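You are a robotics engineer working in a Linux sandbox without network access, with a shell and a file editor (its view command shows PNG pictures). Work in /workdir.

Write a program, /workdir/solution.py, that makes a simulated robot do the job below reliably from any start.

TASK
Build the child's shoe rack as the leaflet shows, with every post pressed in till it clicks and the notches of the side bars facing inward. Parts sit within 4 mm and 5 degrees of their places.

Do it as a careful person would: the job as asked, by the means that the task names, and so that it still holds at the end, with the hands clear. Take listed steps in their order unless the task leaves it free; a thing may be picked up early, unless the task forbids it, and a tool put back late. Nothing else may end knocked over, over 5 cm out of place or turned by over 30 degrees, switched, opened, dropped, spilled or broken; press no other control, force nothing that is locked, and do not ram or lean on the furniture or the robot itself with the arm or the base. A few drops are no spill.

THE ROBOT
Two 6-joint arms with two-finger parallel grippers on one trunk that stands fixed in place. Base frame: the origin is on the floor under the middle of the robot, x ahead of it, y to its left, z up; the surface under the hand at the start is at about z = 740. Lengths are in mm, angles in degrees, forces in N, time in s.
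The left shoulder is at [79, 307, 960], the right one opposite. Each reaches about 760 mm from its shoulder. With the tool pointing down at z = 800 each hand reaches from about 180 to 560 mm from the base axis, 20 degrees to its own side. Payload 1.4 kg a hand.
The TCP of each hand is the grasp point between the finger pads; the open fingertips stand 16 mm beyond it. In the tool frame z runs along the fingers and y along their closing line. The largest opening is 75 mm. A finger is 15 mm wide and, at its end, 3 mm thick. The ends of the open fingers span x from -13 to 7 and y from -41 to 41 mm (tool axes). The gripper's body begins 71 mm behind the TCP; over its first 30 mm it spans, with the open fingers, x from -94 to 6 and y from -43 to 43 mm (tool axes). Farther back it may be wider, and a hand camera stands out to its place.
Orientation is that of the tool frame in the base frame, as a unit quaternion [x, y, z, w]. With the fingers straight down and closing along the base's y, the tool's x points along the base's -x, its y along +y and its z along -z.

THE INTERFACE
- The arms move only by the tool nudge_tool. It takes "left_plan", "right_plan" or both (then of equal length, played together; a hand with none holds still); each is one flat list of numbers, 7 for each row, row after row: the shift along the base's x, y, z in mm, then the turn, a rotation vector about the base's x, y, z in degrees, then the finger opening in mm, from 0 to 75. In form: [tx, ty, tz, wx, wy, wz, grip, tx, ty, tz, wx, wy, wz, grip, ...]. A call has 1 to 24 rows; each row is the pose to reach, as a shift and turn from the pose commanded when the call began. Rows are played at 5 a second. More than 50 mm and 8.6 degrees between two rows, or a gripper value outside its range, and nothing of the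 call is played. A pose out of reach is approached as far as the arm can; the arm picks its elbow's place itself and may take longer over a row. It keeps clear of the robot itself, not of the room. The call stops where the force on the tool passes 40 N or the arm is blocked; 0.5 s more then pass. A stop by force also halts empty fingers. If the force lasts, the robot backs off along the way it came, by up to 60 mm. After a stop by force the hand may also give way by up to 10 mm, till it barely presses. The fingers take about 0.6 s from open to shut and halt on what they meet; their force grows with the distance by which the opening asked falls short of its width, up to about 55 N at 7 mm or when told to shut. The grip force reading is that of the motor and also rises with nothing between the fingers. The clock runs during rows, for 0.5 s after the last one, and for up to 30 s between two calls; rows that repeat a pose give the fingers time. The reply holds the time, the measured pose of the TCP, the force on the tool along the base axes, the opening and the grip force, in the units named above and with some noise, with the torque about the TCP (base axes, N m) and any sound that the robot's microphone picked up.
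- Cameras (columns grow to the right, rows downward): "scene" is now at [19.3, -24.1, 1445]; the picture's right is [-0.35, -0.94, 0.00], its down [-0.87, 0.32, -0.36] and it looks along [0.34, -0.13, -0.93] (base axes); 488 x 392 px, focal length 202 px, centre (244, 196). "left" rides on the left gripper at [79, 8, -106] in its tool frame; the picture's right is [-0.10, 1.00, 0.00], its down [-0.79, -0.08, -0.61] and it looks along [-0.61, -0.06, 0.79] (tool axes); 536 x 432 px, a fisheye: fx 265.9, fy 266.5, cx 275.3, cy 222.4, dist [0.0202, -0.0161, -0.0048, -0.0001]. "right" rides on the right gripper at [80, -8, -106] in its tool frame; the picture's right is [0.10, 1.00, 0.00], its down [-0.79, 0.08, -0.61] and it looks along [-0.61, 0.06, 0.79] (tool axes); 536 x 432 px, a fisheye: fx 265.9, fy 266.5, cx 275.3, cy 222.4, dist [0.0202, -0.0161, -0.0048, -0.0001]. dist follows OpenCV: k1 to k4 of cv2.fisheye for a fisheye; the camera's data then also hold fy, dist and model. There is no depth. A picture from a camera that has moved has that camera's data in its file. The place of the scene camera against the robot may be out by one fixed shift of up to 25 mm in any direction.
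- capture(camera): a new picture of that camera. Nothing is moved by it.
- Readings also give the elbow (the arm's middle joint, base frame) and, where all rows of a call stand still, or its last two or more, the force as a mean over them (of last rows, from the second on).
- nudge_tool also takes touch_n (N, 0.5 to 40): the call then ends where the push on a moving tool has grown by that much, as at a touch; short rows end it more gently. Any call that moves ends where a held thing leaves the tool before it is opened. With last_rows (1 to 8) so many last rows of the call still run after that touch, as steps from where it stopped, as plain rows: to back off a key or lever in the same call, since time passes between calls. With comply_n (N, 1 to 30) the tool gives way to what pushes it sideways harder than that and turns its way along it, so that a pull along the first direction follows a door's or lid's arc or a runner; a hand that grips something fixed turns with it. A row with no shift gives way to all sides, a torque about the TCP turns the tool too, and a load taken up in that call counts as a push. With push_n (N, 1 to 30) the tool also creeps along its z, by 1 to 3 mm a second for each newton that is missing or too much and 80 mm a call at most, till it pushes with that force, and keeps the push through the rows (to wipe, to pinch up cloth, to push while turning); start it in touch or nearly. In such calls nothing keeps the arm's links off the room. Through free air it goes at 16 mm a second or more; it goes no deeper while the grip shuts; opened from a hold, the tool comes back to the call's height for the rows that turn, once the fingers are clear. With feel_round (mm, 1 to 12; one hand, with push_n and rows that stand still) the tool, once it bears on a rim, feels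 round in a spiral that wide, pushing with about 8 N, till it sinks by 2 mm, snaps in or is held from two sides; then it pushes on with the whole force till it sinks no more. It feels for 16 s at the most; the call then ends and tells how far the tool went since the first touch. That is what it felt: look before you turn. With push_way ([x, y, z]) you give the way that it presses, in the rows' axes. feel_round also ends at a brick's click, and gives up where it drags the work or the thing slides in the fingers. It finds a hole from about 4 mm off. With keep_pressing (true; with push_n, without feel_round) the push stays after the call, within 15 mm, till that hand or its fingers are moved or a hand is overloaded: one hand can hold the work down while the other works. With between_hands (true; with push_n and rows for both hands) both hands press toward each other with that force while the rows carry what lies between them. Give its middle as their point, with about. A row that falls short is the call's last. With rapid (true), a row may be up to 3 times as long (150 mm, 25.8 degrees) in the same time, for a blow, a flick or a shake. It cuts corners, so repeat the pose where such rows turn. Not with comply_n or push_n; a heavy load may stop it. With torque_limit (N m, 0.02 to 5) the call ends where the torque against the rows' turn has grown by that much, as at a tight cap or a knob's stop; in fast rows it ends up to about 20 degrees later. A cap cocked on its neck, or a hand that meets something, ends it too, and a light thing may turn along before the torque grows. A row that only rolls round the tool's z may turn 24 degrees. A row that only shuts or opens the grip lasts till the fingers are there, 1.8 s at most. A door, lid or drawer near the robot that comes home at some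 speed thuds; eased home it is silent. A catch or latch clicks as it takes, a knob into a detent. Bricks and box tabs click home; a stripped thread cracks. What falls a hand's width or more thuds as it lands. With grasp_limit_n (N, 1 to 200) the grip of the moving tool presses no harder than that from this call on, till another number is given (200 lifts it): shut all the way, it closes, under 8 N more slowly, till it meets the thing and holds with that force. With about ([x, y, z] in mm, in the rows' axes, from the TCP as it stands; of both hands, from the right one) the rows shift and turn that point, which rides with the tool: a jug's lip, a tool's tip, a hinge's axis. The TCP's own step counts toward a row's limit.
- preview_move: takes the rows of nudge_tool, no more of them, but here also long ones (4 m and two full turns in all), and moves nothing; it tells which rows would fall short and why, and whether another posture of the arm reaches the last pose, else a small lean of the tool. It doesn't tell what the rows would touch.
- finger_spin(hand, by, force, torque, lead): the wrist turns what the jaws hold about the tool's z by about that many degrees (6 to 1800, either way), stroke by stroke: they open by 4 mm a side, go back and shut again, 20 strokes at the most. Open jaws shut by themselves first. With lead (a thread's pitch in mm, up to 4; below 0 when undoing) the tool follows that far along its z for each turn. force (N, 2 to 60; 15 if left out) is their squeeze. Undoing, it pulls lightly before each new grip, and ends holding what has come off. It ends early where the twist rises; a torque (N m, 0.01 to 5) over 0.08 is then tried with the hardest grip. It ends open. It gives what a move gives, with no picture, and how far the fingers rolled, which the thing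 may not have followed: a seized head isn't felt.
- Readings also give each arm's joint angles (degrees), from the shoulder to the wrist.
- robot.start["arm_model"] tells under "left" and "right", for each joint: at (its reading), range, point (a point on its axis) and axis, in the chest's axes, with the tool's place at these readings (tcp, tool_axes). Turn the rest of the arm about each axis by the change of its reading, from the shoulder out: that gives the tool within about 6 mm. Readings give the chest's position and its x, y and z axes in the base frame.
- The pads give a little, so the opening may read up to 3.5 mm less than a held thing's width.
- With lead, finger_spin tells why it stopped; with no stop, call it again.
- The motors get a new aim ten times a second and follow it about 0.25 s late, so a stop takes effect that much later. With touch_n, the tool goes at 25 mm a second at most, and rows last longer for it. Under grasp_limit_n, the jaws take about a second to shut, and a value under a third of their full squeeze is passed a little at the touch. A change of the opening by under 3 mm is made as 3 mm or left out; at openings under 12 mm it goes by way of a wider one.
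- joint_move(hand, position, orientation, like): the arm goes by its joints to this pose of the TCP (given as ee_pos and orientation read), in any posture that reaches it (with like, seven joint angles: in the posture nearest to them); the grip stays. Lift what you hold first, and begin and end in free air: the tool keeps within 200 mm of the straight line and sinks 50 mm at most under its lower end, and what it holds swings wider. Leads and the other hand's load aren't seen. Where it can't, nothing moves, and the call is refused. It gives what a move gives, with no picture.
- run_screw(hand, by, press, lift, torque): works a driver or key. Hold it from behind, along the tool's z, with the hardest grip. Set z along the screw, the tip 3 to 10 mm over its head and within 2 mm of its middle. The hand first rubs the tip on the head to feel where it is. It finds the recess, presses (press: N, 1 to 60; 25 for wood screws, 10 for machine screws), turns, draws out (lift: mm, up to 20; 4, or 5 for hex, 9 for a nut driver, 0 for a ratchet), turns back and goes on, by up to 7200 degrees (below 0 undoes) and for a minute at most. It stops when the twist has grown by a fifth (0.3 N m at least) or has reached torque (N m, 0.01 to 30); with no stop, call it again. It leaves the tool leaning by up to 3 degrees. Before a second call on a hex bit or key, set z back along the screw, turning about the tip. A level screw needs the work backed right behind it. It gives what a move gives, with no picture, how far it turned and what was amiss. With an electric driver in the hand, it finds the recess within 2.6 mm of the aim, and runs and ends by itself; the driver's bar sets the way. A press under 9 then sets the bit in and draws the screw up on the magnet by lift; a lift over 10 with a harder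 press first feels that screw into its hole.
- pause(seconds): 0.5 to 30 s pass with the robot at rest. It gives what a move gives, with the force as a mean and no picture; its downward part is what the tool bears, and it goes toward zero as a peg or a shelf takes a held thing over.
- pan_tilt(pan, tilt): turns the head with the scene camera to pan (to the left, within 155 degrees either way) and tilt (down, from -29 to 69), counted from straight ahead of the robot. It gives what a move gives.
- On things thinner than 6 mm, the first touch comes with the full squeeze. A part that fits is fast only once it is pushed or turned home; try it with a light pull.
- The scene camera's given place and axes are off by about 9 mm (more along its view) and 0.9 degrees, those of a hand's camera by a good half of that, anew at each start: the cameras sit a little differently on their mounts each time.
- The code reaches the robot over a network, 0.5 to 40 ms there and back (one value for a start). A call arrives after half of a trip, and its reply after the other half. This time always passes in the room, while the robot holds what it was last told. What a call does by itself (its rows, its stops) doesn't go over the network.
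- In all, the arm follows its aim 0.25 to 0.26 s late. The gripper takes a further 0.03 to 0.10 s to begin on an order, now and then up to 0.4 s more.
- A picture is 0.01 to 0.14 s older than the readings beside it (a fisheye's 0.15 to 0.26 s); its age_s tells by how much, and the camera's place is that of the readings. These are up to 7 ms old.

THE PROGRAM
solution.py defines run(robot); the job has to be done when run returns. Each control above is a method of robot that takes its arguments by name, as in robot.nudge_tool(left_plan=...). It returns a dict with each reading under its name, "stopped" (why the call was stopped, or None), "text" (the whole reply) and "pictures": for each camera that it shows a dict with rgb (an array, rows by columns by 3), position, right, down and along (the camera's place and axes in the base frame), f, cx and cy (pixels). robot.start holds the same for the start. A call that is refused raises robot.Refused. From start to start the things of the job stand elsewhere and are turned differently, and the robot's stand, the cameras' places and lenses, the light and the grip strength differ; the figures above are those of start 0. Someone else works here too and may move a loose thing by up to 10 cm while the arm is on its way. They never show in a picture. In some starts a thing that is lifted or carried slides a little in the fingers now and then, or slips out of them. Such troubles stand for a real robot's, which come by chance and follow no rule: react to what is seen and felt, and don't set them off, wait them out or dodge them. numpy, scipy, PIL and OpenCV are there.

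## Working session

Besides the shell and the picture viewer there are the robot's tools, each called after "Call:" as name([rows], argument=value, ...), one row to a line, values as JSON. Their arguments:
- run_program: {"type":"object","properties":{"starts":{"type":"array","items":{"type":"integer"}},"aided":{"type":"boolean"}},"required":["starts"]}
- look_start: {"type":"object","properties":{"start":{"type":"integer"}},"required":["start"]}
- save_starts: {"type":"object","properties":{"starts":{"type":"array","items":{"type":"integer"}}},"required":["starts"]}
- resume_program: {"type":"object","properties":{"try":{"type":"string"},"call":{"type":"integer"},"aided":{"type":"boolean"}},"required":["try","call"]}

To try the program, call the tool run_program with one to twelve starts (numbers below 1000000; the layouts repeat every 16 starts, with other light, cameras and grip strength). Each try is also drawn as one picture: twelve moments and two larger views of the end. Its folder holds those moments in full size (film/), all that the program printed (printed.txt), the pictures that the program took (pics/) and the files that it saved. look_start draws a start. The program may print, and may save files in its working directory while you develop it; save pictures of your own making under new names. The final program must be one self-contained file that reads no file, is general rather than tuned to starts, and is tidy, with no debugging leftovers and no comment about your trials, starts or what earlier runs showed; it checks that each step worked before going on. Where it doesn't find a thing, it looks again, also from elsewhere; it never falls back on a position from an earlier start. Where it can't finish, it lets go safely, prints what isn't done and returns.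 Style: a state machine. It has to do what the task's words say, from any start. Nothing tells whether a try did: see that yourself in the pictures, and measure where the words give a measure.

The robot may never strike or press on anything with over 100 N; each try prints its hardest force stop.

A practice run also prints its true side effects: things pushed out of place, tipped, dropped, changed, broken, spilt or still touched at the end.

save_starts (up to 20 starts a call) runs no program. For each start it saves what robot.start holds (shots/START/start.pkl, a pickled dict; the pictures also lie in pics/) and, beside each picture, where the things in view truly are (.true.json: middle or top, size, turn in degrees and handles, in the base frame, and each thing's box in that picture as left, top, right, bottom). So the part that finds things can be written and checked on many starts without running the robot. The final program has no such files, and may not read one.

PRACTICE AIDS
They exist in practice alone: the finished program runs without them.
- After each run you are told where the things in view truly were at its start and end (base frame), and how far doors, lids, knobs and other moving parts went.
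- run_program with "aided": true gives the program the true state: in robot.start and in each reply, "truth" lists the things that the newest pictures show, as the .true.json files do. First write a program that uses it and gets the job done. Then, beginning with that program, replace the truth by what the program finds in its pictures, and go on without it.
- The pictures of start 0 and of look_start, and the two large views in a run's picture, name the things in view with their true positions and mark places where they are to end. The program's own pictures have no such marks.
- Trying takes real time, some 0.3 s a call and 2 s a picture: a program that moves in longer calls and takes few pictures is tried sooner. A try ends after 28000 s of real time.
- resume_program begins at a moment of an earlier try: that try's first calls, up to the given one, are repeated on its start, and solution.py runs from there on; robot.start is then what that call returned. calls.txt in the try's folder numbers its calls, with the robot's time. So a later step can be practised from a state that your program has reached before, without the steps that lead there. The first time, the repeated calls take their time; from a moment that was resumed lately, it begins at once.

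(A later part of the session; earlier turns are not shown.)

Call:
run_program(starts=[198,214,200,201,202,203,204,205,206,207,208,209], aided=true)

```text
start 198: the program ran to its end; ended at 1427 s after 915 calls; force stops 0; side effects: none; picture: runs/032_start198/film.png
truly, at the start (base frame, mm): bottom shelf middle [494.0, 57.0, 753.0], turned -91.0 degrees; middle side bar middle [428.0, 493.0, 760.0], turned 84.0 degrees; middle side bar middle [331.0, 82.0, 760.0], turned 167.0 degrees; rack rail middle [475.0, -159.0, 758.0], turned 0.0 degrees; rack rail middle [475.0, -199.0, 758.0], turned 0.0 degrees; rack rail middle [475.0, -239.0, 758.0], turned 0.0 degrees; top side bar middle [393.0, 428.0, 759.0], turned -97.0 degrees; top side bar middle [399.0, 326.0, 759.0], turned -64.0 degrees; rack rail middle [475.0, -279.0, 758.0], turned 0.0 degrees; rack rail middle [475.0, -319.0, 758.0], turned 0.0 degrees; rack rail middle [475.0, -359.0, 758.0], turned 0.0 degrees; rack post middle [571.0, 427.0, 807.0], turned -90.0 degrees; rack post middle [571.0, 377.0, 807.0], turned -90.0 degrees; rack post middle [571.0, 327.0, 807.0], turned -90.0 degrees; rack post middle [571.0, 277.0, 807.0], turned -90.0 degrees; rack post middle [621.0, 427.0, 807.0], turned -90.0 degrees
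truly, at the end (base frame, mm): bottom shelf middle [495.0, 57.0, 753.0], turned -91.0 degrees; middle side bar middle [491.0, -99.0, 868.0], turned 89.0 degrees; middle side bar middle [498.0, 212.0, 868.0], turned -91.0 degrees; rack rail middle [457.0, 57.0, 880.0], turned 90.0 degrees; rack rail middle [468.0, 55.0, 820.0], turned 83.0 degrees; rack rail middle [492.0, 56.0, 881.0], turned 90.0 degrees; top side bar middle [497.0, 212.0, 989.0], turned -91.0 degrees; top side bar middle [417.0, 55.0, 752.0], turned 179.0 degrees; rack rail middle [451.0, 48.0, 827.0], turned 84.0 degrees; rack rail middle [534.0, 55.0, 874.0], turned 89.0 degrees; rack rail middle [495.0, 61.0, 819.0], turned 89.0 degrees; rack post middle [419.0, -97.0, 807.0], turned -106.0 degrees; rack post middle [426.0, 213.0, 807.0], turned -91.0 degrees; rack post middle [563.0, -100.0, 807.0], turned 74.0 degrees; rack post middle [570.0, 210.0, 807.0], turned -166.0 degrees; rack post middle [570.0, 211.0, 929.0], turned -32.0 degrees
lower far left post, fit: the post and its seat are not seen well enough
lower middle rail, lay: the rail doesn't go in
lower middle rail, check_rails: the rail doesn't lie in its notches
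lower middle rail, pick: the fingers have not closed on the rail as expected
lower near rail, lay: the rail doesn't go in
lower near rail, lay: the rail doesn't go in
lower middle rail, check_rails: the rail doesn't lie in its notches
lower middle rail, pick: the fingers have not closed on the rail as expected
lower middle rail, lay: the rail doesn't go in
lower middle rail, review: the shelf is not where it was
lower near rail, check_rails: the rail doesn't lie in its notches
upper far right post, fit: the post and its seat are not seen well enough
upper far right post, review: the shelf is not where it was
upper far right post, review: the shelf is not where it was
right top bar, pick: the top bar has been moved
right top bar, pick: the fingers have not closed on the top bar as expected
right top bar, choose: no hand can bring a top bar there
right top bar, choose: no hand can bring a top bar there
right top bar, choose: no hand can bring a top bar there
right top bar, choose: no hand can bring a top bar there
right top bar, choose: no hand can bring a top bar there
right top bar, choose: no hand can bring a top bar there
right top bar, choose: no hand can bring a top bar there
right top bar, choose: no hand can bring a top bar there
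right top bar, choose: no hand can bring a top bar there
Not done: lower near rail (in, but perhaps not home), right top bar, upper far rail, upper middle rail, upper near rail
calls 915 real 2377 {'preview_move': 136, 'preview_move n': 156, 'nudge_tool': 1465, 'nudge_tool n': 445, 'capture': 355, 'capture n': 166, 'pause': 183, 'pause n': 148}

start 214: the program ran to its end; ended at 1128 s after 747 calls; force stops 0; side effects: none; picture: runs/032_start214/film.png
truly, at the start (base frame, mm): bottom shelf middle [494.0, 57.0, 753.0], turned -91.0 degrees; middle side bar middle [428.0, 493.0, 760.0], turned 84.0 degrees; middle side bar middle [331.0, 82.0, 760.0], turned 167.0 degrees; rack rail middle [475.0, -159.0, 758.0], turned 0.0 degrees; rack rail middle [475.0, -199.0, 758.0], turned 0.0 degrees; rack rail middle [475.0, -239.0, 758.0], turned 0.0 degrees; top side bar middle [393.0, 428.0, 759.0], turned -97.0 degrees; top side bar middle [399.0, 326.0, 759.0], turned -64.0 degrees; rack rail middle [475.0, -279.0, 758.0], turned 0.0 degrees; rack rail middle [475.0, -319.0, 758.0], turned 0.0 degrees; rack rail middle [475.0, -359.0, 758.0], turned 0.0 degrees; rack post middle [571.0, 427.0, 807.0], turned -90.0 degrees; rack post middle [571.0, 377.0, 807.0], turned -90.0 degrees; rack post middle [571.0, 327.0, 807.0], turned -90.0 degrees; rack post middle [571.0, 277.0, 807.0], turned -90.0 degrees; rack post middle [621.0, 427.0, 807.0], turned -90.0 degrees
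truly, at the end (base frame, mm): bottom shelf middle [494.0, 57.0, 753.0], turned -91.0 degrees; middle side bar middle [490.0, -98.0, 868.0], turned 89.0 degrees; middle side bar middle [498.0, 212.0, 868.0], turned -91.0 degrees; rack rail middle [534.0, 57.0, 996.0], turned 88.0 degrees; rack rail middle [534.0, 57.0, 874.0], turned 88.0 degrees; rack rail middle [454.0, 58.0, 996.0], turned 88.0 degrees; top side bar middle [498.0, 213.0, 989.0], turned -91.0 degrees; top side bar middle [490.0, -99.0, 989.0], turned 89.0 degrees; rack rail middle [494.0, 59.0, 996.0], turned 88.0 degrees; rack rail middle [494.0, 57.0, 874.0], turned 89.0 degrees; rack rail middle [454.0, 57.0, 874.0], turned 88.0 degrees; rack post middle [418.0, -96.0, 807.0], turned -106.0 degrees; rack post middle [426.0, 214.0, 807.0], turned -91.0 degrees; rack post middle [562.0, -100.0, 807.0], turned 178.0 degrees; rack post middle [570.0, 210.0, 807.0], turned -151.0 degrees; rack post middle [570.0, 210.0, 929.0], turned -31.0 degrees
lower far left post, fit: the post and its seat are not seen well enough
lower middle rail, lay: the rail doesn't go in
lower middle rail, lay: the rail doesn't go in
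lower middle rail, lay: the rail doesn't go in
upper far right post, fit: the post and its seat are not seen well enough
upper middle rail, lay: the rail doesn't go in
upper middle rail, lay: the rail doesn't go in
upper middle rail, lay: the rail doesn't go in
The rack is built.
calls 747 real 1930 {'preview_move': 71, 'preview_move n': 105, 'nudge_tool': 1337, 'nudge_tool n': 403, 'capture': 267, 'capture n': 126, 'pause': 152, 'pause n': 113}

start 200: the program ran to its end; ended at 1951 s after 1254 calls; force stops 1, the hardest at 40 N; side effects: sr bar1 is still touched; picture: runs/032_start200/film.png
truly, at the start (base frame, mm): bottom shelf middle [409.0, 1.0, 753.0], turned -94.0 degrees; middle side bar middle [347.0, 482.0, 760.0], turned -41.0 degrees; middle side bar middle [367.0, 289.0, 760.0], turned -91.0 degrees; rack rail middle [424.0, -224.0, 758.0], turned -1.0 degrees; rack rail middle [424.0, -263.0, 758.0], turned -1.0 degrees; rack rail middle [423.0, -303.0, 758.0], turned -1.0 degrees; top side bar middle [364.0, 351.0, 759.0], turned -95.0 degrees; top side bar middle [589.0, 109.0, 759.0], turned -146.0 degrees; rack rail middle [422.0, -343.0, 758.0], turned -1.0 degrees; rack rail middle [422.0, -383.0, 758.0], turned -1.0 degrees; rack rail middle [421.0, -423.0, 758.0], turned -1.0 degrees; rack post middle [555.0, 410.0, 807.0], turned -103.0 degrees; rack post middle [544.0, 361.0, 807.0], turned -103.0 degrees; rack post middle [533.0, 312.0, 807.0], turned -103.0 degrees; rack post middle [522.0, 263.0, 807.0], turned -103.0 degrees; rack post middle [603.0, 399.0, 807.0], turned -103.0 degrees
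truly, at the end (base frame, mm): bottom shelf middle [298.0, -60.0, 753.0], turned -66.0 degrees; middle side bar middle [362.0, -201.0, 868.0], turned 114.0 degrees; middle side bar middle [235.0, 81.0, 872.0], turned -66.0 degrees; rack rail middle [412.0, -248.0, 758.0], turned 8.0 degrees; rack rail middle [299.0, -61.0, 876.0], turned 114.0 degrees; rack rail middle [422.0, -327.0, 758.0], turned 8.0 degrees; top side bar middle [488.0, -53.0, 759.0], turned -128.0 degrees; top side bar middle [362.0, -202.0, 989.0], turned 114.0 degrees; rack rail middle [428.0, -366.0, 758.0], turned 8.0 degrees; rack rail middle [336.0, -44.0, 875.0], turned 114.0 degrees; rack rail middle [263.0, -77.0, 877.0], turned 114.0 degrees; rack post middle [296.0, -231.0, 807.0], turned 160.0 degrees; rack post middle [168.0, 51.0, 807.0], turned -95.0 degrees; rack post middle [428.0, -171.0, 807.0], turned 159.0 degrees; rack post middle [300.0, 111.0, 807.0], turned -140.0 degrees; rack post middle [296.0, -231.0, 929.0], turned -170.0 degrees
lower far right post: stopped in row 6 (left hand): the arm was blocked; the commanded pose is now the measured one
left middle bar, set_down: stopped in row 9 (left hand): the force on the tool passed its limit at 40 N (the readings are from after the stop); the commanded pose is now the measured one
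left middle bar, fit: the middle bar doesn't go in
lower middle rail, lay: the rail doesn't go in
lower middle rail, lay: the rail doesn't go in
lower middle rail, lay: the rail doesn't go in
upper far right post: stopped in row 6 (left hand): the arm was blocked; the commanded pose is now the measured one
upper near left post, fit: the post doesn't go in
upper near left post, review: the shelf is not where it was
upper near left post, fit: the post doesn't go in
upper near right post: stopped in row 9 (left hand): the arm was blocked; the commanded pose is now the measured one
left top bar, fit: the top bar doesn't go in
left top bar, fit: the top bar doesn't go in
left top bar, fit: the top bar doesn't go in
left top bar, fit: the top bar doesn't go in
left top bar, fit: the top bar doesn't go in
left top bar, fit: the top bar doesn't go in
left top bar, fit: the top bar doesn't go in
left top bar, fit: the top bar doesn't go in
left top bar, fit: the top bar or the shelf has moved
left top bar, fit: the top bar doesn't go in
left top bar, fit: the top bar doesn't go in
Not done: left middle bar (in, but perhaps not home), left top bar, upper far rail, upper middle rail, upper near rail
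calls 1254 real 4435 {'preview_move': 322, 'preview_move n': 170, 'nudge_tool': 2885, 'nudge_tool n': 609, 'capture': 471, 'capture n': 252, 'pause': 407, 'pause n': 223}

start 201: the program ran to its end; ended at 1157 s after 766 calls; force stops 0; side effects: none; picture: runs/032_start201/film.png
truly, at the start (base frame, mm): bottom shelf middle [429.0, -1.0, 753.0], turned -74.0 degrees; middle side bar middle [442.0, 485.0, 760.0], turned -170.0 degrees; middle side bar middle [345.0, 290.0, 760.0], turned 93.0 degrees; rack rail middle [414.0, -225.0, 758.0], turned 0.0 degrees; rack rail middle [413.0, -265.0, 758.0], turned 0.0 degrees; rack rail middle [413.0, -305.0, 758.0], turned 0.0 degrees; top side bar middle [379.0, 359.0, 759.0], turned -86.0 degrees; top side bar middle [344.0, 240.0, 759.0], turned 90.0 degrees; rack rail middle [413.0, -345.0, 758.0], turned 0.0 degrees; rack rail middle [413.0, -385.0, 758.0], turned 0.0 degrees; rack rail middle [413.0, -425.0, 758.0], turned 0.0 degrees; rack post middle [536.0, 411.0, 807.0], turned -96.0 degrees; rack post middle [530.0, 362.0, 807.0], turned -96.0 degrees; rack post middle [525.0, 312.0, 807.0], turned -96.0 degrees; rack post middle [520.0, 262.0, 807.0], turned -96.0 degrees; rack post middle [585.0, 406.0, 807.0], turned -96.0 degrees
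truly, at the end (base frame, mm): bottom shelf middle [429.0, -1.0, 753.0], turned -74.0 degrees; middle side bar middle [387.0, 148.0, 868.0], turned -74.0 degrees; middle side bar middle [471.0, -151.0, 868.0], turned 106.0 degrees; rack rail middle [468.0, 8.0, 996.0], turned 106.0 degrees; rack rail middle [467.0, 10.0, 874.0], turned 106.0 degrees; rack rail middle [391.0, -14.0, 996.0], turned 106.0 degrees; top side bar middle [387.0, 149.0, 989.0], turned -74.0 degrees; top side bar middle [472.0, -151.0, 989.0], turned 106.0 degrees; rack rail middle [454.0, 25.0, 830.0], turned 114.0 degrees; rack rail middle [429.0, -2.0, 874.0], turned -74.0 degrees; rack rail middle [391.0, -13.0, 874.0], turned 106.0 degrees; rack post middle [402.0, -170.0, 807.0], turned -163.0 degrees; rack post middle [317.0, 129.0, 807.0], turned -147.0 degrees; rack post middle [540.0, -131.0, 807.0], turned -179.0 degrees; rack post middle [456.0, 168.0, 807.0], turned -88.0 degrees; rack post middle [402.0, -170.0, 929.0], turned -119.0 degrees
lower far right post: stopped in row 9 (left hand): the arm was blocked; the commanded pose is now the measured one
lower middle rail, lay: the rail doesn't go in
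lower middle rail, lay: the rail doesn't go in
lower middle rail, lay: the rail doesn't go in
upper far right post, fit: the post or the shelf has moved
upper near right post: stopped in row 9 (left hand): the arm was blocked; the commanded pose is now the measured one
upper middle rail, lay: the rail doesn't go in
upper middle rail, lay: the rail doesn't go in
upper middle rail, check_rails: the rail doesn't lie in its notches
upper middle rail, pick: the fingers have not closed on the rail as expected
upper middle rail, choose: no hand can bring a rail there
upper middle rail, choose: no hand can bring a rail there
upper middle rail, choose: no hand can bring a rail there
upper middle rail, choose: no hand can bring a rail there
upper middle rail, choose: no hand can bring a rail there
upper middle rail, choose: no hand can bring a rail there
Not done: upper middle rail
calls 766 real 1935 {'preview_move': 87, 'preview_move n': 124, 'nudge_tool': 1315, 'nudge_tool n': 399, 'capture': 269, 'capture n': 129, 'pause': 151, 'pause n': 114}

start 202: the program ran to its end; ended at 1576 s after 970 calls; force stops 0; side effects: none; picture: runs/032_start202/film.png
truly, at the start (base frame, mm): bottom shelf middle [390.0, -49.0, 753.0], turned -93.0 degrees; middle side bar middle [278.0, 316.0, 760.0], turned 83.0 degrees; middle side bar middle [245.0, 111.0, 760.0], turned -7.0 degrees; rack rail middle [371.0, -322.0, 758.0], turned 0.0 degrees; rack rail middle [371.0, -362.0, 758.0], turned 0.0 degrees; rack rail middle [371.0, -402.0, 758.0], turned 0.0 degrees; top side bar middle [296.0, 254.0, 759.0], turned -88.0 degrees; top side bar middle [530.0, -5.0, 759.0], turned 174.0 degrees; rack rail middle [371.0, -442.0, 758.0], turned 0.0 degrees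; rack rail middle [370.0, -482.0, 758.0], turned 0.0 degrees; rack rail middle [370.0, -522.0, 758.0], turned 0.0 degrees; rack post middle [471.0, 333.0, 807.0], turned -95.0 degrees; rack post middle [467.0, 283.0, 807.0], turned -95.0 degrees; rack post middle [463.0, 233.0, 807.0], turned -95.0 degrees; rack post middle [459.0, 183.0, 807.0], turned -95.0 degrees; rack post middle [521.0, 329.0, 807.0], turned -95.0 degrees
truly, at the end (base frame, mm): bottom shelf middle [390.0, -50.0, 753.0], turned -92.0 degrees; middle side bar middle [383.0, -205.0, 868.0], turned 88.0 degrees; middle side bar middle [396.0, 105.0, 868.0], turned -93.0 degrees; rack rail middle [359.0, -51.0, 820.0], turned 84.0 degrees; rack rail middle [430.0, -51.0, 874.0], turned 87.0 degrees; rack rail middle [347.0, -47.0, 880.0], turned 87.0 degrees; top side bar middle [396.0, 105.0, 989.0], turned -93.0 degrees; top side bar middle [530.0, -5.0, 759.0], turned 174.0 degrees; rack rail middle [254.0, 23.0, 746.0], turned 109.0 degrees; rack rail middle [393.0, -48.0, 820.0], turned 89.0 degrees; rack rail middle [392.0, -49.0, 881.0], turned 87.0 degrees; rack post middle [311.0, -202.0, 807.0], turned -167.0 degrees; rack post middle [324.0, 108.0, 807.0], turned -123.0 degrees; rack post middle [455.0, -208.0, 807.0], turned -62.0 degrees; rack post middle [468.0, 102.0, 929.0], turned -108.0 degrees; rack post middle [455.0, -208.0, 929.0], turned 73.0 degrees
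lower near right post, fit: the post and its seat are not seen well enough
lower middle rail, lay: the rail doesn't go in
lower middle rail, lay: the rail doesn't go in
lower middle rail, check_rails: the rail doesn't lie in its notches
lower middle rail, pick: the fingers have not closed on the rail as expected
lower middle rail, check_rails: the rail doesn't lie in its notches
lower middle rail, lay: the rail doesn't go in
lower middle rail, review: the shelf is not where it was
lower middle rail, check_rails: the rail doesn't lie in its notches
upper far left post, pick: stopped in row 6 (left hand): the held thing left the tool; the commanded pose is now the measured one
upper far left post, recover: the top bar has slipped out of the fingers
upper near right post: stopped in row 7 (left hand): the arm was blocked; the commanded pose is now the measured one
right top bar, pick: the fingers have not closed on the top bar as expected
right top bar, hand_over: the top bar has been moved
right top bar, choose: no hand can bring a top bar there
right top bar, choose: no hand can bring a top bar there
right top bar, choose: no hand can bring a top bar there
right top bar, choose: no hand can bring a top bar there
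right top bar, choose: no hand can bring a top bar there
right top bar, choose: no hand can bring a top bar there
right top bar, choose: no hand can bring a top bar there
right top bar, choose: no hand can bring a top bar there
right top bar, choose: no hand can bring a top bar there
Not done: lower middle rail (in, but perhaps not home), right top bar, upper far rail, upper middle rail, upper near rail
calls 970 real 2515 {'preview_move': 165, 'preview_move n': 163, 'nudge_tool': 1565, 'nudge_tool n': 491, 'capture': 337, 'capture n': 167, 'pause': 177, 'pause n': 149}

start 203: the program ran to its end; ended at 1023 s after 669 calls; force stops 0; side effects: none; picture: runs/032_start203/film.png
truly, at the start (base frame, mm): bottom shelf middle [469.0, -39.0, 753.0], turned -70.0 degrees; middle side bar middle [411.0, 423.0, 760.0], turned -61.0 degrees; middle side bar middle [428.0, 253.0, 760.0], turned 85.0 degrees; rack rail middle [460.0, -282.0, 758.0], turned 1.0 degrees; rack rail middle [461.0, -322.0, 758.0], turned 1.0 degrees; rack rail middle [462.0, -362.0, 758.0], turned 1.0 degrees; top side bar middle [395.0, 314.0, 759.0], turned -82.0 degrees; top side bar middle [419.0, 197.0, 759.0], turned 91.0 degrees; rack rail middle [463.0, -402.0, 758.0], turned 1.0 degrees; rack rail middle [463.0, -442.0, 758.0], turned 1.0 degrees; rack rail middle [464.0, -482.0, 758.0], turned 1.0 degrees; rack post middle [593.0, 373.0, 807.0], turned -104.0 degrees; rack post middle [581.0, 324.0, 807.0], turned -104.0 degrees; rack post middle [569.0, 276.0, 807.0], turned -104.0 degrees; rack post middle [557.0, 227.0, 807.0], turned -104.0 degrees; rack post middle [641.0, 361.0, 807.0], turned -104.0 degrees
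truly, at the end (base frame, mm): bottom shelf middle [469.0, -39.0, 753.0], turned -70.0 degrees; middle side bar middle [416.0, 106.0, 868.0], turned -70.0 degrees; middle side bar middle [522.0, -185.0, 868.0], turned 110.0 degrees; rack rail middle [472.0, -40.0, 881.0], turned 109.0 degrees; rack rail middle [507.0, -26.0, 874.0], turned -70.0 degrees; rack rail middle [332.0, -384.0, 756.0], turned -180.0 degrees; top side bar middle [395.0, 314.0, 759.0], turned -82.0 degrees; top side bar middle [419.0, 197.0, 759.0], turned 91.0 degrees; rack rail middle [462.0, -402.0, 758.0], turned 1.0 degrees; rack rail middle [474.0, -34.0, 820.0], turned 113.0 degrees; rack rail middle [450.0, -59.0, 822.0], turned 104.0 degrees; rack post middle [454.0, -210.0, 807.0], turned 95.0 degrees; rack post middle [348.0, 82.0, 807.0], turned -160.0 degrees; rack post middle [590.0, -160.0, 807.0], turned 139.0 degrees; rack post middle [483.0, 131.0, 807.0], turned -85.0 degrees; rack post middle [641.0, 361.0, 807.0], turned -104.0 degrees
lower far right post, fit: the post and its seat are not seen well enough
lower middle rail, lay: the rail doesn't go in
lower middle rail, lay: the rail doesn't go in
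lower middle rail, check_rails: the rail doesn't lie in its notches
lower middle rail, pick: the fingers have not closed on the rail as expected
lower middle rail, pick: the rail is not where it was
lower middle rail, check_rails: the rail doesn't lie in its notches
lower middle rail, check_rails: a move fell short
lower middle rail, check_rails: the rail doesn't lie in its notches
lower middle rail, lay: the rail doesn't go in
lower middle rail, lay: the rail doesn't go in
lower middle rail, lay: the rail doesn't go in
Not done: lower middle rail, lower near rail, upper far left post, upper far right post, upper near left post, upper near right post, left top bar, right top bar, upper far rail, upper middle rail, upper near rail
calls 669 real 1683 {'preview_move': 74, 'preview_move n': 112, 'nudge_tool': 1106, 'nudge_tool n': 338, 'capture': 257, 'capture n': 116, 'pause': 131, 'pause n': 103}

start 204: the program ran to its end; ended at 1091 s after 726 calls; force stops 0; side effects: none; picture: runs/032_start204/film.png
truly, at the start (base frame, mm): bottom shelf middle [351.0, 36.0, 753.0], turned 96.0 degrees; middle side bar middle [273.0, 462.0, 760.0], turned 21.0 degrees; middle side bar middle [236.0, 295.0, 760.0], turned 91.0 degrees; rack rail middle [316.0, -216.0, 758.0], turned 0.0 degrees; rack rail middle [316.0, -256.0, 758.0], turned 0.0 degrees; rack rail middle [316.0, -296.0, 758.0], turned 0.0 degrees; top side bar middle [257.0, 347.0, 759.0], turned -87.0 degrees; top side bar middle [270.0, 242.0, 759.0], turned 90.0 degrees; rack rail middle [316.0, -336.0, 758.0], turned 0.0 degrees; rack rail middle [316.0, -376.0, 758.0], turned 0.0 degrees; rack rail middle [315.0, -416.0, 758.0], turned 0.0 degrees; rack post middle [401.0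, 416.0, 807.0], turned -90.0 degrees; rack post middle [402.0, 366.0, 807.0], turned -90.0 degrees; rack post middle [402.0, 316.0, 807.0], turned -90.0 degrees; rack post middle [402.0, 266.0, 807.0], turned -90.0 degrees; rack post middle [451.0, 416.0, 807.0], turned -90.0 degrees
truly, at the end (base frame, mm): bottom shelf middle [351.0, 36.0, 753.0], turned 96.0 degrees; middle side bar middle [335.0, 191.0, 868.0], turned -84.0 degrees; middle side bar middle [368.0, -118.0, 868.0], turned 96.0 degrees; rack rail middle [391.0, 39.0, 996.0], turned 96.0 degrees; rack rail middle [312.0, 31.0, 874.0], turned 96.0 degrees; rack rail middle [312.0, 30.0, 996.0], turned 96.0 degrees; top side bar middle [369.0, -119.0, 989.0], turned 96.0 degrees; top side bar middle [335.0, 192.0, 989.0], turned -84.0 degrees; rack rail middle [353.0, 35.0, 996.0], turned 96.0 degrees; rack rail middle [391.0, 40.0, 874.0], turned 96.0 degrees; rack rail middle [352.0, 35.0, 874.0], turned 96.0 degrees; rack post middle [296.0, -126.0, 807.0], turned 142.0 degrees; rack post middle [263.0, 183.0, 807.0], turned 157.0 degrees; rack post middle [439.0, -110.0, 807.0], turned -129.0 degrees; rack post middle [406.0, 198.0, 807.0], turned -129.0 degrees; rack post middle [263.0, 184.0, 929.0], turned -114.0 degrees
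lower middle rail, lay: the rail doesn't go in
lower middle rail, lay: the rail doesn't go in
lower middle rail, lay: the rail doesn't go in
upper far right post: stopped in row 7 (left hand): the arm was blocked; the commanded pose is now the measured one
upper middle rail, lay: the rail doesn't go in
upper middle rail, lay: the rail doesn't go in
upper middle rail, lay: the rail doesn't go in
The rack is built.
calls 726 real 1822 {'preview_move': 74, 'preview_move n': 121, 'nudge_tool': 1273, 'nudge_tool n': 388, 'capture': 245, 'capture n': 115, 'pause': 132, 'pause n': 102}

start 205: the program ran to its end; ended at 1078 s after 721 calls; force stops 0; side effects: none; picture: runs/032_start205/film.png
truly, at the start (base frame, mm): bottom shelf middle [487.0, -35.0, 753.0], turned -91.0 degrees; middle side bar middle [409.0, 396.0, 760.0], turned -98.0 degrees; middle side bar middle [417.0, 204.0, 760.0], turned 98.0 degrees; rack rail middle [471.0, -276.0, 758.0], turned -1.0 degrees; rack rail middle [470.0, -316.0, 758.0], turned -1.0 degrees; rack rail middle [469.0, -356.0, 758.0], turned -1.0 degrees; top side bar middle [387.0, 326.0, 759.0], turned -88.0 degrees; top side bar middle [347.0, -8.0, 759.0], turned -16.0 degrees; rack rail middle [468.0, -396.0, 758.0], turned -1.0 degrees; rack rail middle [467.0, -436.0, 758.0], turned -1.0 degrees; rack rail middle [466.0, -476.0, 758.0], turned -1.0 degrees; rack post middle [556.0, 348.0, 807.0], turned -76.0 degrees; rack post middle [568.0, 300.0, 807.0], turned -76.0 degrees; rack post middle [580.0, 251.0, 807.0], turned -76.0 degrees; rack post middle [592.0, 202.0, 807.0], turned -76.0 degrees; rack post middle [605.0, 360.0, 807.0], turned -76.0 degrees
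truly, at the end (base frame, mm): bottom shelf middle [488.0, -35.0, 753.0], turned -91.0 degrees; middle side bar middle [491.0, 120.0, 868.0], turned -91.0 degrees; middle side bar middle [485.0, -190.0, 868.0], turned 89.0 degrees; rack rail middle [488.0, -36.0, 874.0], turned 89.0 degrees; rack rail middle [528.0, -37.0, 874.0], turned 89.0 degrees; rack rail middle [448.0, -37.0, 996.0], turned 89.0 degrees; top side bar middle [491.0, 121.0, 989.0], turned -91.0 degrees; top side bar middle [486.0, -191.0, 989.0], turned 89.0 degrees; rack rail middle [488.0, -35.0, 996.0], turned 89.0 degrees; rack rail middle [448.0, -36.0, 874.0], turned 89.0 degrees; rack rail middle [528.0, -38.0, 996.0], turned 89.0 degrees; rack post middle [562.0, 119.0, 807.0], turned -46.0 degrees; rack post middle [557.0, -191.0, 807.0], turned 44.0 degrees; rack post middle [418.0, 121.0, 807.0], turned -76.0 degrees; rack post middle [413.0, -189.0, 807.0], turned -106.0 degrees; rack post middle [563.0, 119.0, 929.0], turned -91.0 degrees
lower near right post: stopped in row 6 (left hand): the arm was blocked; the commanded pose is now the measured one
left middle bar, pick: the middle bar has been moved
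upper near right post: stopped in row 6 (left hand): the arm was blocked; the commanded pose is now the measured one
upper middle rail, lay: the rail doesn't go in
upper middle rail, lay: the rail doesn't go in
upper middle rail, secure: a move fell short
upper middle rail, check_rails: the rail doesn't lie in its notches
The rack is built.
calls 721 real 1859 {'preview_move': 65, 'preview_move n': 107, 'nudge_tool': 1292, 'nudge_tool n': 381, 'capture': 262, 'capture n': 124, 'pause': 149, 'pause n': 109}

start 206: the program ran to its end; ended at 1428 s after 937 calls; force stops 0; side effects: none; picture: runs/032_start206/film.png
truly, at the start (base frame, mm): bottom shelf middle [438.0, 10.0, 753.0], turned -91.0 degrees; middle side bar middle [616.0, 365.0, 760.0], turned -178.0 degrees; middle side bar middle [353.0, 329.0, 760.0], turned 83.0 degrees; rack rail middle [417.0, -223.0, 758.0], turned 0.0 degrees; rack rail middle [417.0, -263.0, 758.0], turned 0.0 degrees; rack rail middle [417.0, -303.0, 758.0], turned 0.0 degrees; top side bar middle [363.0, 391.0, 759.0], turned -96.0 degrees; top side bar middle [370.0, 214.0, 759.0], turned 86.0 degrees; rack rail middle [417.0, -343.0, 758.0], turned 0.0 degrees; rack rail middle [418.0, -383.0, 758.0], turned 0.0 degrees; rack rail middle [418.0, -423.0, 758.0], turned 0.0 degrees; rack post middle [496.0, 401.0, 807.0], turned -84.0 degrees; rack post middle [501.0, 351.0, 807.0], turned -84.0 degrees; rack post middle [506.0, 301.0, 807.0], turned -84.0 degrees; rack post middle [511.0, 251.0, 807.0], turned -84.0 degrees; rack post middle [546.0, 405.0, 807.0], turned -84.0 degrees
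truly, at the end (base frame, mm): bottom shelf middle [438.0, 10.0, 753.0], turned -91.0 degrees; middle side bar middle [435.0, -146.0, 868.0], turned 89.0 degrees; middle side bar middle [442.0, 165.0, 868.0], turned -91.0 degrees; rack rail middle [436.0, 9.0, 881.0], turned 90.0 degrees; rack rail middle [438.0, 12.0, 819.0], turned 89.0 degrees; rack rail middle [536.0, 22.0, 757.0], turned 107.0 degrees; top side bar middle [442.0, 165.0, 989.0], turned -91.0 degrees; top side bar middle [435.0, -146.0, 989.0], turned 89.0 degrees; rack rail middle [479.0, 10.0, 996.0], turned 89.0 degrees; rack rail middle [478.0, 9.0, 874.0], turned 89.0 degrees; rack rail middle [398.0, 10.0, 874.0], turned 89.0 degrees; rack post middle [514.0, 163.0, 929.0], turned -91.0 degrees; rack post middle [507.0, -147.0, 929.0], turned 75.0 degrees; rack post middle [370.0, 167.0, 929.0], turned -136.0 degrees; rack post middle [363.0, -144.0, 929.0], turned -61.0 degrees; rack post middle [513.0, 163.0, 807.0], turned -120.0 degrees
lower far left post, fit: the post doesn't go in
lower far left post, secure: the post hasn't clicked
lower far right post, pick: the post is not where it was
lower far right post: stopped in row 6 (left hand): the arm was blocked; the commanded pose is now the measured one
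lower middle rail, lay: the rail doesn't go in
lower middle rail, lay: the rail doesn't go in
lower middle rail, check_rails: the rail doesn't lie in its notches
lower middle rail, pick: the fingers have not closed on the rail as expected
lower middle rail, check_rails: the rail doesn't lie in its notches
upper far left post, set_down: the left arm finds no free way
upper middle rail, lay: the rail doesn't go in
upper near rail, choose: no hand can bring a rail there
upper near rail, choose: no hand can bring a rail there
upper near rail, choose: no hand can bring a rail there
upper near rail, choose: no hand can bring a rail there
upper near rail, choose: no hand can bring a rail there
upper near rail, choose: no hand can bring a rail there
upper near rail, choose: no hand can bring a rail there
upper near rail, choose: no hand can bring a rail there
upper near rail, choose: no hand can bring a rail there
upper near rail, choose: no hand can bring a rail there
upper near rail, choose: no hand can bring a rail there
Not done: upper far rail (in, but perhaps not home), upper middle rail (in, but perhaps not home), upper near rail
calls 937 real 2385 {'preview_move': 127, 'preview_move n': 148, 'nudge_tool': 1538, 'nudge_tool n': 472, 'capture': 333, 'capture n': 168, 'pause': 197, 'pause n': 149}

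start 207: the program ran to its end; ended at 1235 s after 810 calls; force stops 0; side effects: none; picture: runs/032_start207/film.png
truly, at the start (base frame, mm): bottom shelf middle [375.0, 3.0, 753.0], turned -80.0 degrees; middle side bar middle [278.0, 487.0, 760.0], turned -53.0 degrees; middle side bar middle [310.0, 297.0, 760.0], turned 109.0 degrees; rack rail middle [364.0, -230.0, 758.0], turned 1.0 degrees; rack rail middle [364.0, -270.0, 758.0], turned 1.0 degrees; rack rail middle [365.0, -310.0, 758.0], turned 1.0 degrees; top side bar middle [321.0, 384.0, 759.0], turned 87.0 degrees; top side bar middle [321.0, 222.0, 759.0], turned 92.0 degrees; rack rail middle [365.0, -350.0, 758.0], turned 1.0 degrees; rack rail middle [366.0, -390.0, 758.0], turned 1.0 degrees; rack rail middle [367.0, -430.0, 758.0], turned 1.0 degrees; rack post middle [497.0, 386.0, 807.0], turned -105.0 degrees; rack post middle [484.0, 338.0, 807.0], turned -105.0 degrees; rack post middle [470.0, 290.0, 807.0], turned -105.0 degrees; rack post middle [457.0, 241.0, 807.0], turned -105.0 degrees; rack post middle [545.0, 373.0, 807.0], turned -105.0 degrees
truly, at the end (base frame, mm): bottom shelf middle [375.0, 3.0, 753.0], turned -80.0 degrees; middle side bar middle [349.0, 156.0, 868.0], turned -80.0 degrees; middle side bar middle [402.0, -150.0, 868.0], turned 100.0 degrees; rack rail middle [380.0, 6.0, 820.0], turned 101.0 degrees; rack rail middle [415.0, 9.0, 874.0], turned 100.0 degrees; rack rail middle [415.0, 10.0, 996.0], turned 100.0 degrees; top side bar middle [350.0, 156.0, 989.0], turned -80.0 degrees; top side bar middle [402.0, -151.0, 989.0], turned 100.0 degrees; rack rail middle [375.0, 4.0, 996.0], turned 100.0 degrees; rack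 rail middle [336.0, -5.0, 874.0], turned 100.0 degrees; rack rail middle [373.0, 1.0, 880.0], turned 101.0 degrees; rack post middle [330.0, -162.0, 807.0], turned 129.0 degrees; rack post middle [278.0, 144.0, 807.0], turned -95.0 degrees; rack post middle [472.0, -138.0, 807.0], turned 144.0 degrees; rack post middle [473.0, -138.0, 929.0], turned -65.0 degrees; rack post middle [331.0, -162.0, 929.0], turned -156.0 degrees
lower far right post: stopped in row 6 (left hand): the arm was blocked; the commanded pose is now the measured one
lower middle rail, lay: the rail doesn't go in
lower middle rail, lay: the rail doesn't go in
lower middle rail, check_rails: the rail doesn't lie in its notches
lower middle rail, pick: the fingers have not closed on the rail as expected
upper far left post, pick: the top bar has been moved
upper far right post: stopped in row 6 (left hand): the arm was blocked; the commanded pose is now the measured one
upper middle rail, lay: the rail doesn't go in
upper middle rail, lay: the rail doesn't go in
upper near rail, pick: the rail is not where it was
upper near rail, choose: no hand can bring a rail there
upper near rail, choose: no hand can bring a rail there
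upper near rail, choose: no hand can bring a rail there
upper near rail, choose: no hand can bring a rail there
upper near rail, choose: no hand can bring a rail there
upper near rail, choose: no hand can bring a rail there
upper near rail, choose: no hand can bring a rail there
upper near rail, choose: no hand can bring a rail there
Not done: upper far rail (in, but perhaps not home), upper middle rail (in, but perhaps not home), upper near rail
calls 810 real 2104 {'preview_move': 104, 'preview_move n': 126, 'nudge_tool': 1353, 'nudge_tool n': 417, 'capture': 303, 'capture n': 141, 'pause': 160, 'pause n': 126}

start 208: the program ran to its end; ended at 1119 s after 726 calls; force stops 0; side effects: none; picture: runs/032_start208/film.png
truly, at the start (base frame, mm): bottom shelf middle [357.0, -115.0, 753.0], turned -89.0 degrees; middle side bar middle [251.0, 298.0, 760.0], turned -92.0 degrees; middle side bar middle [241.0, 139.0, 760.0], turned 96.0 degrees; rack rail middle [325.0, -359.0, 758.0], turned 0.0 degrees; rack rail middle [325.0, -399.0, 758.0], turned 0.0 degrees; rack rail middle [325.0, -439.0, 758.0], turned 0.0 degrees; top side bar middle [241.0, 203.0, 759.0], turned -85.0 degrees; top side bar middle [287.0, 86.0, 759.0], turned 88.0 degrees; rack rail middle [325.0, -479.0, 758.0], turned 0.0 degrees; rack rail middle [325.0, -519.0, 758.0], turned 0.0 degrees; rack rail middle [325.0, -559.0, 758.0], turned 0.0 degrees; rack post middle [415.0, 274.0, 807.0], turned -87.0 degrees; rack post middle [417.0, 224.0, 807.0], turned -87.0 degrees; rack post middle [420.0, 174.0, 807.0], turned -87.0 degrees; rack post middle [422.0, 124.0, 807.0], turned -87.0 degrees; rack post middle [465.0, 276.0, 807.0], turned -87.0 degrees
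truly, at the end (base frame, mm): bottom shelf middle [357.0, -115.0, 753.0], turned -89.0 degrees; middle side bar middle [354.0, 39.0, 868.0], turned -89.0 degrees; middle side bar middle [359.0, -270.0, 868.0], turned 91.0 degrees; rack rail middle [356.0, -112.0, 819.0], turned 91.0 degrees; rack rail middle [397.0, -115.0, 874.0], turned 91.0 degrees; rack rail middle [325.0, -438.0, 758.0], turned 0.0 degrees; top side bar middle [359.0, -270.0, 989.0], turned 91.0 degrees; top side bar middle [187.0, 129.0, 759.0], turned 151.0 degrees; rack rail middle [325.0, -478.0, 758.0], turned 0.0 degrees; rack rail middle [317.0, -115.0, 874.0], turned 91.0 degrees; rack rail middle [359.0, -115.0, 881.0], turned 90.0 degrees; rack post middle [426.0, 41.0, 807.0], turned -75.0 degrees; rack post middle [282.0, 38.0, 807.0], turned -165.0 degrees; rack post middle [288.0, -272.0, 807.0], turned -29.0 degrees; rack post middle [432.0, -269.0, 807.0], turned -133.0 degrees; rack post middle [426.0, 40.0, 929.0], turned -133.0 degrees
lower middle rail, lay: the rail doesn't go in
lower middle rail, lay: the rail doesn't go in
lower middle rail, check_rails: the rail doesn't lie in its notches
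lower middle rail, pick: the fingers have not closed on the rail as expected
lower middle rail, check_rails: the rail doesn't lie in its notches
lower middle rail, check_rails: the rail doesn't lie in its notches
left top bar, pick: the top bar has been moved
left top bar, choose: no hand can bring a top bar there
left top bar, choose: no hand can bring a top bar there
left top bar, choose: no hand can bring a top bar there
left top bar, choose: no hand can bring a top bar there
left top bar, choose: no hand can bring a top bar there
left top bar, choose: no hand can bring a top bar there
left top bar, choose: no hand can bring a top bar there
left top bar, choose: no hand can bring a top bar there
left top bar, choose: no hand can bring a top bar there
left top bar, choose: no hand can bring a top bar there
Not done: lower middle rail (in, but perhaps not home), left top bar, upper far rail, upper middle rail, upper near rail
calls 726 real 1792 {'preview_move': 99, 'preview_move n': 134, 'nudge_tool': 1132, 'nudge_tool n': 358, 'capture': 263, 'capture n': 126, 'pause': 138, 'pause n': 108}

start 209: the program ran to its end; ended at 1520 s after 1021 calls; force stops 1, the hardest at 40 N; side effects: none; picture: runs/032_start209/film.png
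truly, at the start (base frame, mm): bottom shelf middle [392.0, 93.0, 753.0], turned -88.0 degrees; middle side bar middle [281.0, 538.0, 760.0], turned 18.0 degrees; middle side bar middle [299.0, 392.0, 760.0], turned 92.0 degrees; rack rail middle [371.0, -144.0, 758.0], turned -1.0 degrees; rack rail middle [370.0, -184.0, 758.0], turned -1.0 degrees; rack rail middle [369.0, -224.0, 758.0], turned -1.0 degrees; top side bar middle [379.0, 509.0, 759.0], turned 178.0 degrees; top side bar middle [320.0, 292.0, 759.0], turned 90.0 degrees; rack rail middle [369.0, -264.0, 758.0], turned -1.0 degrees; rack rail middle [368.0, -304.0, 758.0], turned -1.0 degrees; rack rail middle [368.0, -344.0, 758.0], turned -1.0 degrees; rack post middle [486.0, 472.0, 807.0], turned -102.0 degrees; rack post middle [475.0, 423.0, 807.0], turned -102.0 degrees; rack post middle [465.0, 374.0, 807.0], turned -102.0 degrees; rack post middle [454.0, 325.0, 807.0], turned -102.0 degrees; rack post middle [535.0, 461.0, 807.0], turned -102.0 degrees
truly, at the end (base frame, mm): bottom shelf middle [392.0, 93.0, 753.0], turned -88.0 degrees; middle side bar middle [387.0, 248.0, 868.0], turned -88.0 degrees; middle side bar middle [397.0, -62.0, 868.0], turned 92.0 degrees; rack rail middle [390.0, 92.0, 880.0], turned 93.0 degrees; rack rail middle [356.0, 72.0, 826.0], turned 90.0 degrees; rack rail middle [433.0, 96.0, 996.0], turned 92.0 degrees; top side bar middle [397.0, -62.0, 989.0], turned 92.0 degrees; top side bar middle [388.0, 248.0, 989.0], turned -88.0 degrees; rack rail middle [358.0, 85.0, 882.0], turned 94.0 degrees; rack rail middle [397.0, 95.0, 820.0], turned 93.0 degrees; rack rail middle [432.0, 93.0, 874.0], turned 92.0 degrees; rack post middle [459.0, 250.0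, 929.0], turned -88.0 degrees; rack post middle [315.0, 246.0, 807.0], turned -103.0 degrees; rack post middle [469.0, -60.0, 807.0], turned -118.0 degrees; rack post middle [459.0, 250.0, 807.0], turned -88.0 degrees; rack post middle [325.0, -65.0, 929.0], turned -133.0 degrees
lower near right post, fit: the post and its seat are not seen well enough
lower near right post, review: the shelf is not where it was
lower middle rail, lay: the rail doesn't go in
lower middle rail, secure: a move fell short
lower middle rail, check_rails: the rail doesn't lie in its notches
lower middle rail, pick: the fingers have not closed on the rail as expected
lower near rail, lay: the rail doesn't go in
lower near rail, lay: the rail doesn't go in
lower near rail, review: the shelf is not where it was
lower middle rail, check_rails: the rail doesn't lie in its notches
lower near rail, check_rails: the rail doesn't lie in its notches
upper middle rail, pick: stopped in row 5 (right hand): the force on the tool passed its limit at 40 N (the readings are from after the stop); the commanded pose is now the measured one
upper middle rail, pick: the fingers have not closed on the rail as expected
upper middle rail, pick: the fingers have not closed on the rail as expected
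upper middle rail, pick: the rail is not where it was
upper middle rail, search: no rail is to be found
Not done: lower near rail (in, but perhaps not home), upper far rail (in, but perhaps not home), upper middle rail, upper near rail
calls 1021 real 2448 {'preview_move': 146, 'preview_move n': 193, 'nudge_tool': 1478, 'nudge_tool n': 462, 'capture': 382, 'capture n': 193, 'pause': 211, 'pause n': 173}
```

```bash
cd /workdir; grep -n "^#\|TROUBLE" runs/032_start200/trace.txt | grep -v "choose\|carry\|secure" | cut -c1-150 | sed -n 1,60p
```

```text
1:#0 survey: lower far left post 
23:#41 pick: lower far left post ('left', 5.5, array([342.4, 480.9, 765. ]), array([-0., -0., -1.]))
31:#49 set_down: lower far left post ('left', 5.2, array([288.5,  39.4, 764.5]), array([ 0., -0., -1.]))
39:#57 pick: lower far left post ('left', 0.5, array([508.2, 268.5, 845.6]), array([ 0.5,  0. , -0.9]))
46:#64 fit: lower far left post ('left', 0.4, array([482.6, 159.6, 845.7]), array([ 0.2, -0.5, -0.9]))
71:#82 pick: lower far right post ('left', 3.1, array([522.2, 312. , 844.5]), array([ 0.5,  0.5, -0.7]))
79:#90 fit: lower far right post ('left', 2.3, array([ 462.7, -151.5,  844.8]), array([ 0.1, -0.7, -0.7]))
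108:#113 search: lower near left post 
112:#117 search: lower near left post 
116:#121 pick: lower near left post ('left', 0.3, array([531.4, 364.3, 845.5]), array([ 0.5,  0. , -0.9]))
123:#128 fit: lower near left post ('left', 0.1, array([336.9, 166.7, 844.1]), array([ 0.5, -0.2, -0.9]))
148:#147 pick: lower near right post ('left', 0.8, array([543.5, 411.6, 845.5]), array([ 0.5,  0.2, -0.9]))
155:#154 fit: lower near right post ('left', 0.6, array([ 321.4, -141.2,  845.8]), array([-0.2, -0.5, -0.9]))
184:#177 pick: right middle bar ('right', 0.7, array([289.2,  30.4, 764.4]), array([-0. ,  0.3, -1. ]))
192:#186 fit: right middle bar ('right', 0.1, array([ 387. , -148.9,  872.3]), array([ 0.3, -0. , -1. ]))
216:#205 check_bar: right middle bar 
220:#207 pick: left middle bar ('left', 42.5, array([565.7, 132.4, 762.3]), array([ 0.3, -0.4, -0.9]))
227:#214 set_down: left middle bar ('left', 11.5, array([284.5,  61.8, 761.2]), array([ 0. , -0.5, -0.9]))
231:  TROUBLE stopped in row 9 (left hand): the force on the tool passed its limit at 40 N (the readings are from after the stop); the commanded pose 
232:#219 recover: left middle bar 
234:#219 review: left middle bar 
239:#223 set_down: left middle bar ('left', 5.9, array([393.4, 134.6, 765.6]), array([ 0.1, -0.5, -0.9]))
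246:#230 pick: left middle bar ('left', 1.7, array([356.9, 293.2, 763.6]), array([ 0.3, -0. , -1. ]))
254:#239 fit: left middle bar ('left', 0.3, array([222.7,  83.1, 873.1]), array([ 0.2,  0.1, -1. ]))
283:  TROUBLE the middle bar doesn't go in
284:#264 recover: left middle bar 
286:#264 review: left middle bar 
292:#268 fit: left middle bar ('left', 1.4, array([224.4,  82.5, 872.6]), array([ 0.2,  0.1, -1. ]))
317:#287 check_bar: left middle bar 
330:#303 press: left middle bar 
344:#316 check_bar: left middle bar 
357:#332 press: left middle bar 
370:#344 check_bar: left middle bar 
384:#361 press: left middle bar 
386:#361 pick: lower far rail ('right', 1.4, array([ 421.7, -406.5,  764.3]), array([-0., -0., -1.]))
394:#369 lay: lower far rail ('right', 1.0, array([331.1, -45.8, 879.4]), array([ 0.2,  0.1, -1. ]))
410:#381 pick: lower middle rail ('right', 0.9, array([ 406.3, -287. ,  764.1]), array([-0., -0., -1.]))
419:#389 lay: lower middle rail ('right', 0.3, array([295.8, -61. , 866.7]), array([-0.,  0., -1.]))
430:  TROUBLE the rail doesn't go in
431:#398 recover: lower middle rail 
434:#400 review: lower middle rail 
440:#404 lay: lower middle rail ('right', 1.3, array([294.9, -59. , 866.7]), array([-0., -0., -1.]))
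451:  TROUBLE the rail doesn't go in
452:#411 recover: lower middle rail 
455:#412 review: lower middle rail 
461:#416 lay: lower middle rail ('right', 1.7, array([291. , -50.6, 871.5]), array([-0.,  0., -1.]))
473:  TROUBLE the rail doesn't go in
474:#425 recover: lower middle rail 
477:#427 review: lower middle rail 
483:#431 lay: lower middle rail ('right', 2.0, array([293.4, -59.3, 877.8]), array([ 0.2,  0.1, -1. ]))
499:#444 pick: lower near rail ('right', 0.7, array([ 427.6, -445.1,  764.2]), array([-0., -0., -1.]))
507:#452 lay: lower near rail ('right', 0.2, array([257.8, -77.2, 881.4]), array([-0.,  0., -1.]))
523:#464 check_rails: lower far rail 
569:#504 pick: upper far left post ('left', 10.7, array([356.1, 355.5, 765.3]), array([-0.,  0., -1.]))
576:#511 set_down: upper far left post ('left', 10.6, array([473. ,  41. , 764.2]), array([ 0.,  0., -1.]))
583:#518 pick: upper far left post ('left', 0.4, array([559.7, 254.4, 845.2]), array([ 0.5,  0. , -0.9]))
590:#525 fit: upper far left post ('left', 0.2, array([292.3, 116.8, 968.6]), array([ 0.5, -0.2, -0.9]))
615:#543 pick: upper far right post ('left', 6.1, array([572.1, 295. , 841.2]), array([ 0.4,  0.8, -0.5]))
622:#550 fit: upper far right post ('left', 2.7, array([ 412.4, -167. ,  962.9]), array([ 0.9, -0.1, -0.5]))
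648:#570 pick: upper near left post ('left', 1.2, array([581.8, 353.1, 844.1]), array([ 0.7, -0.1, -0.7]))
```

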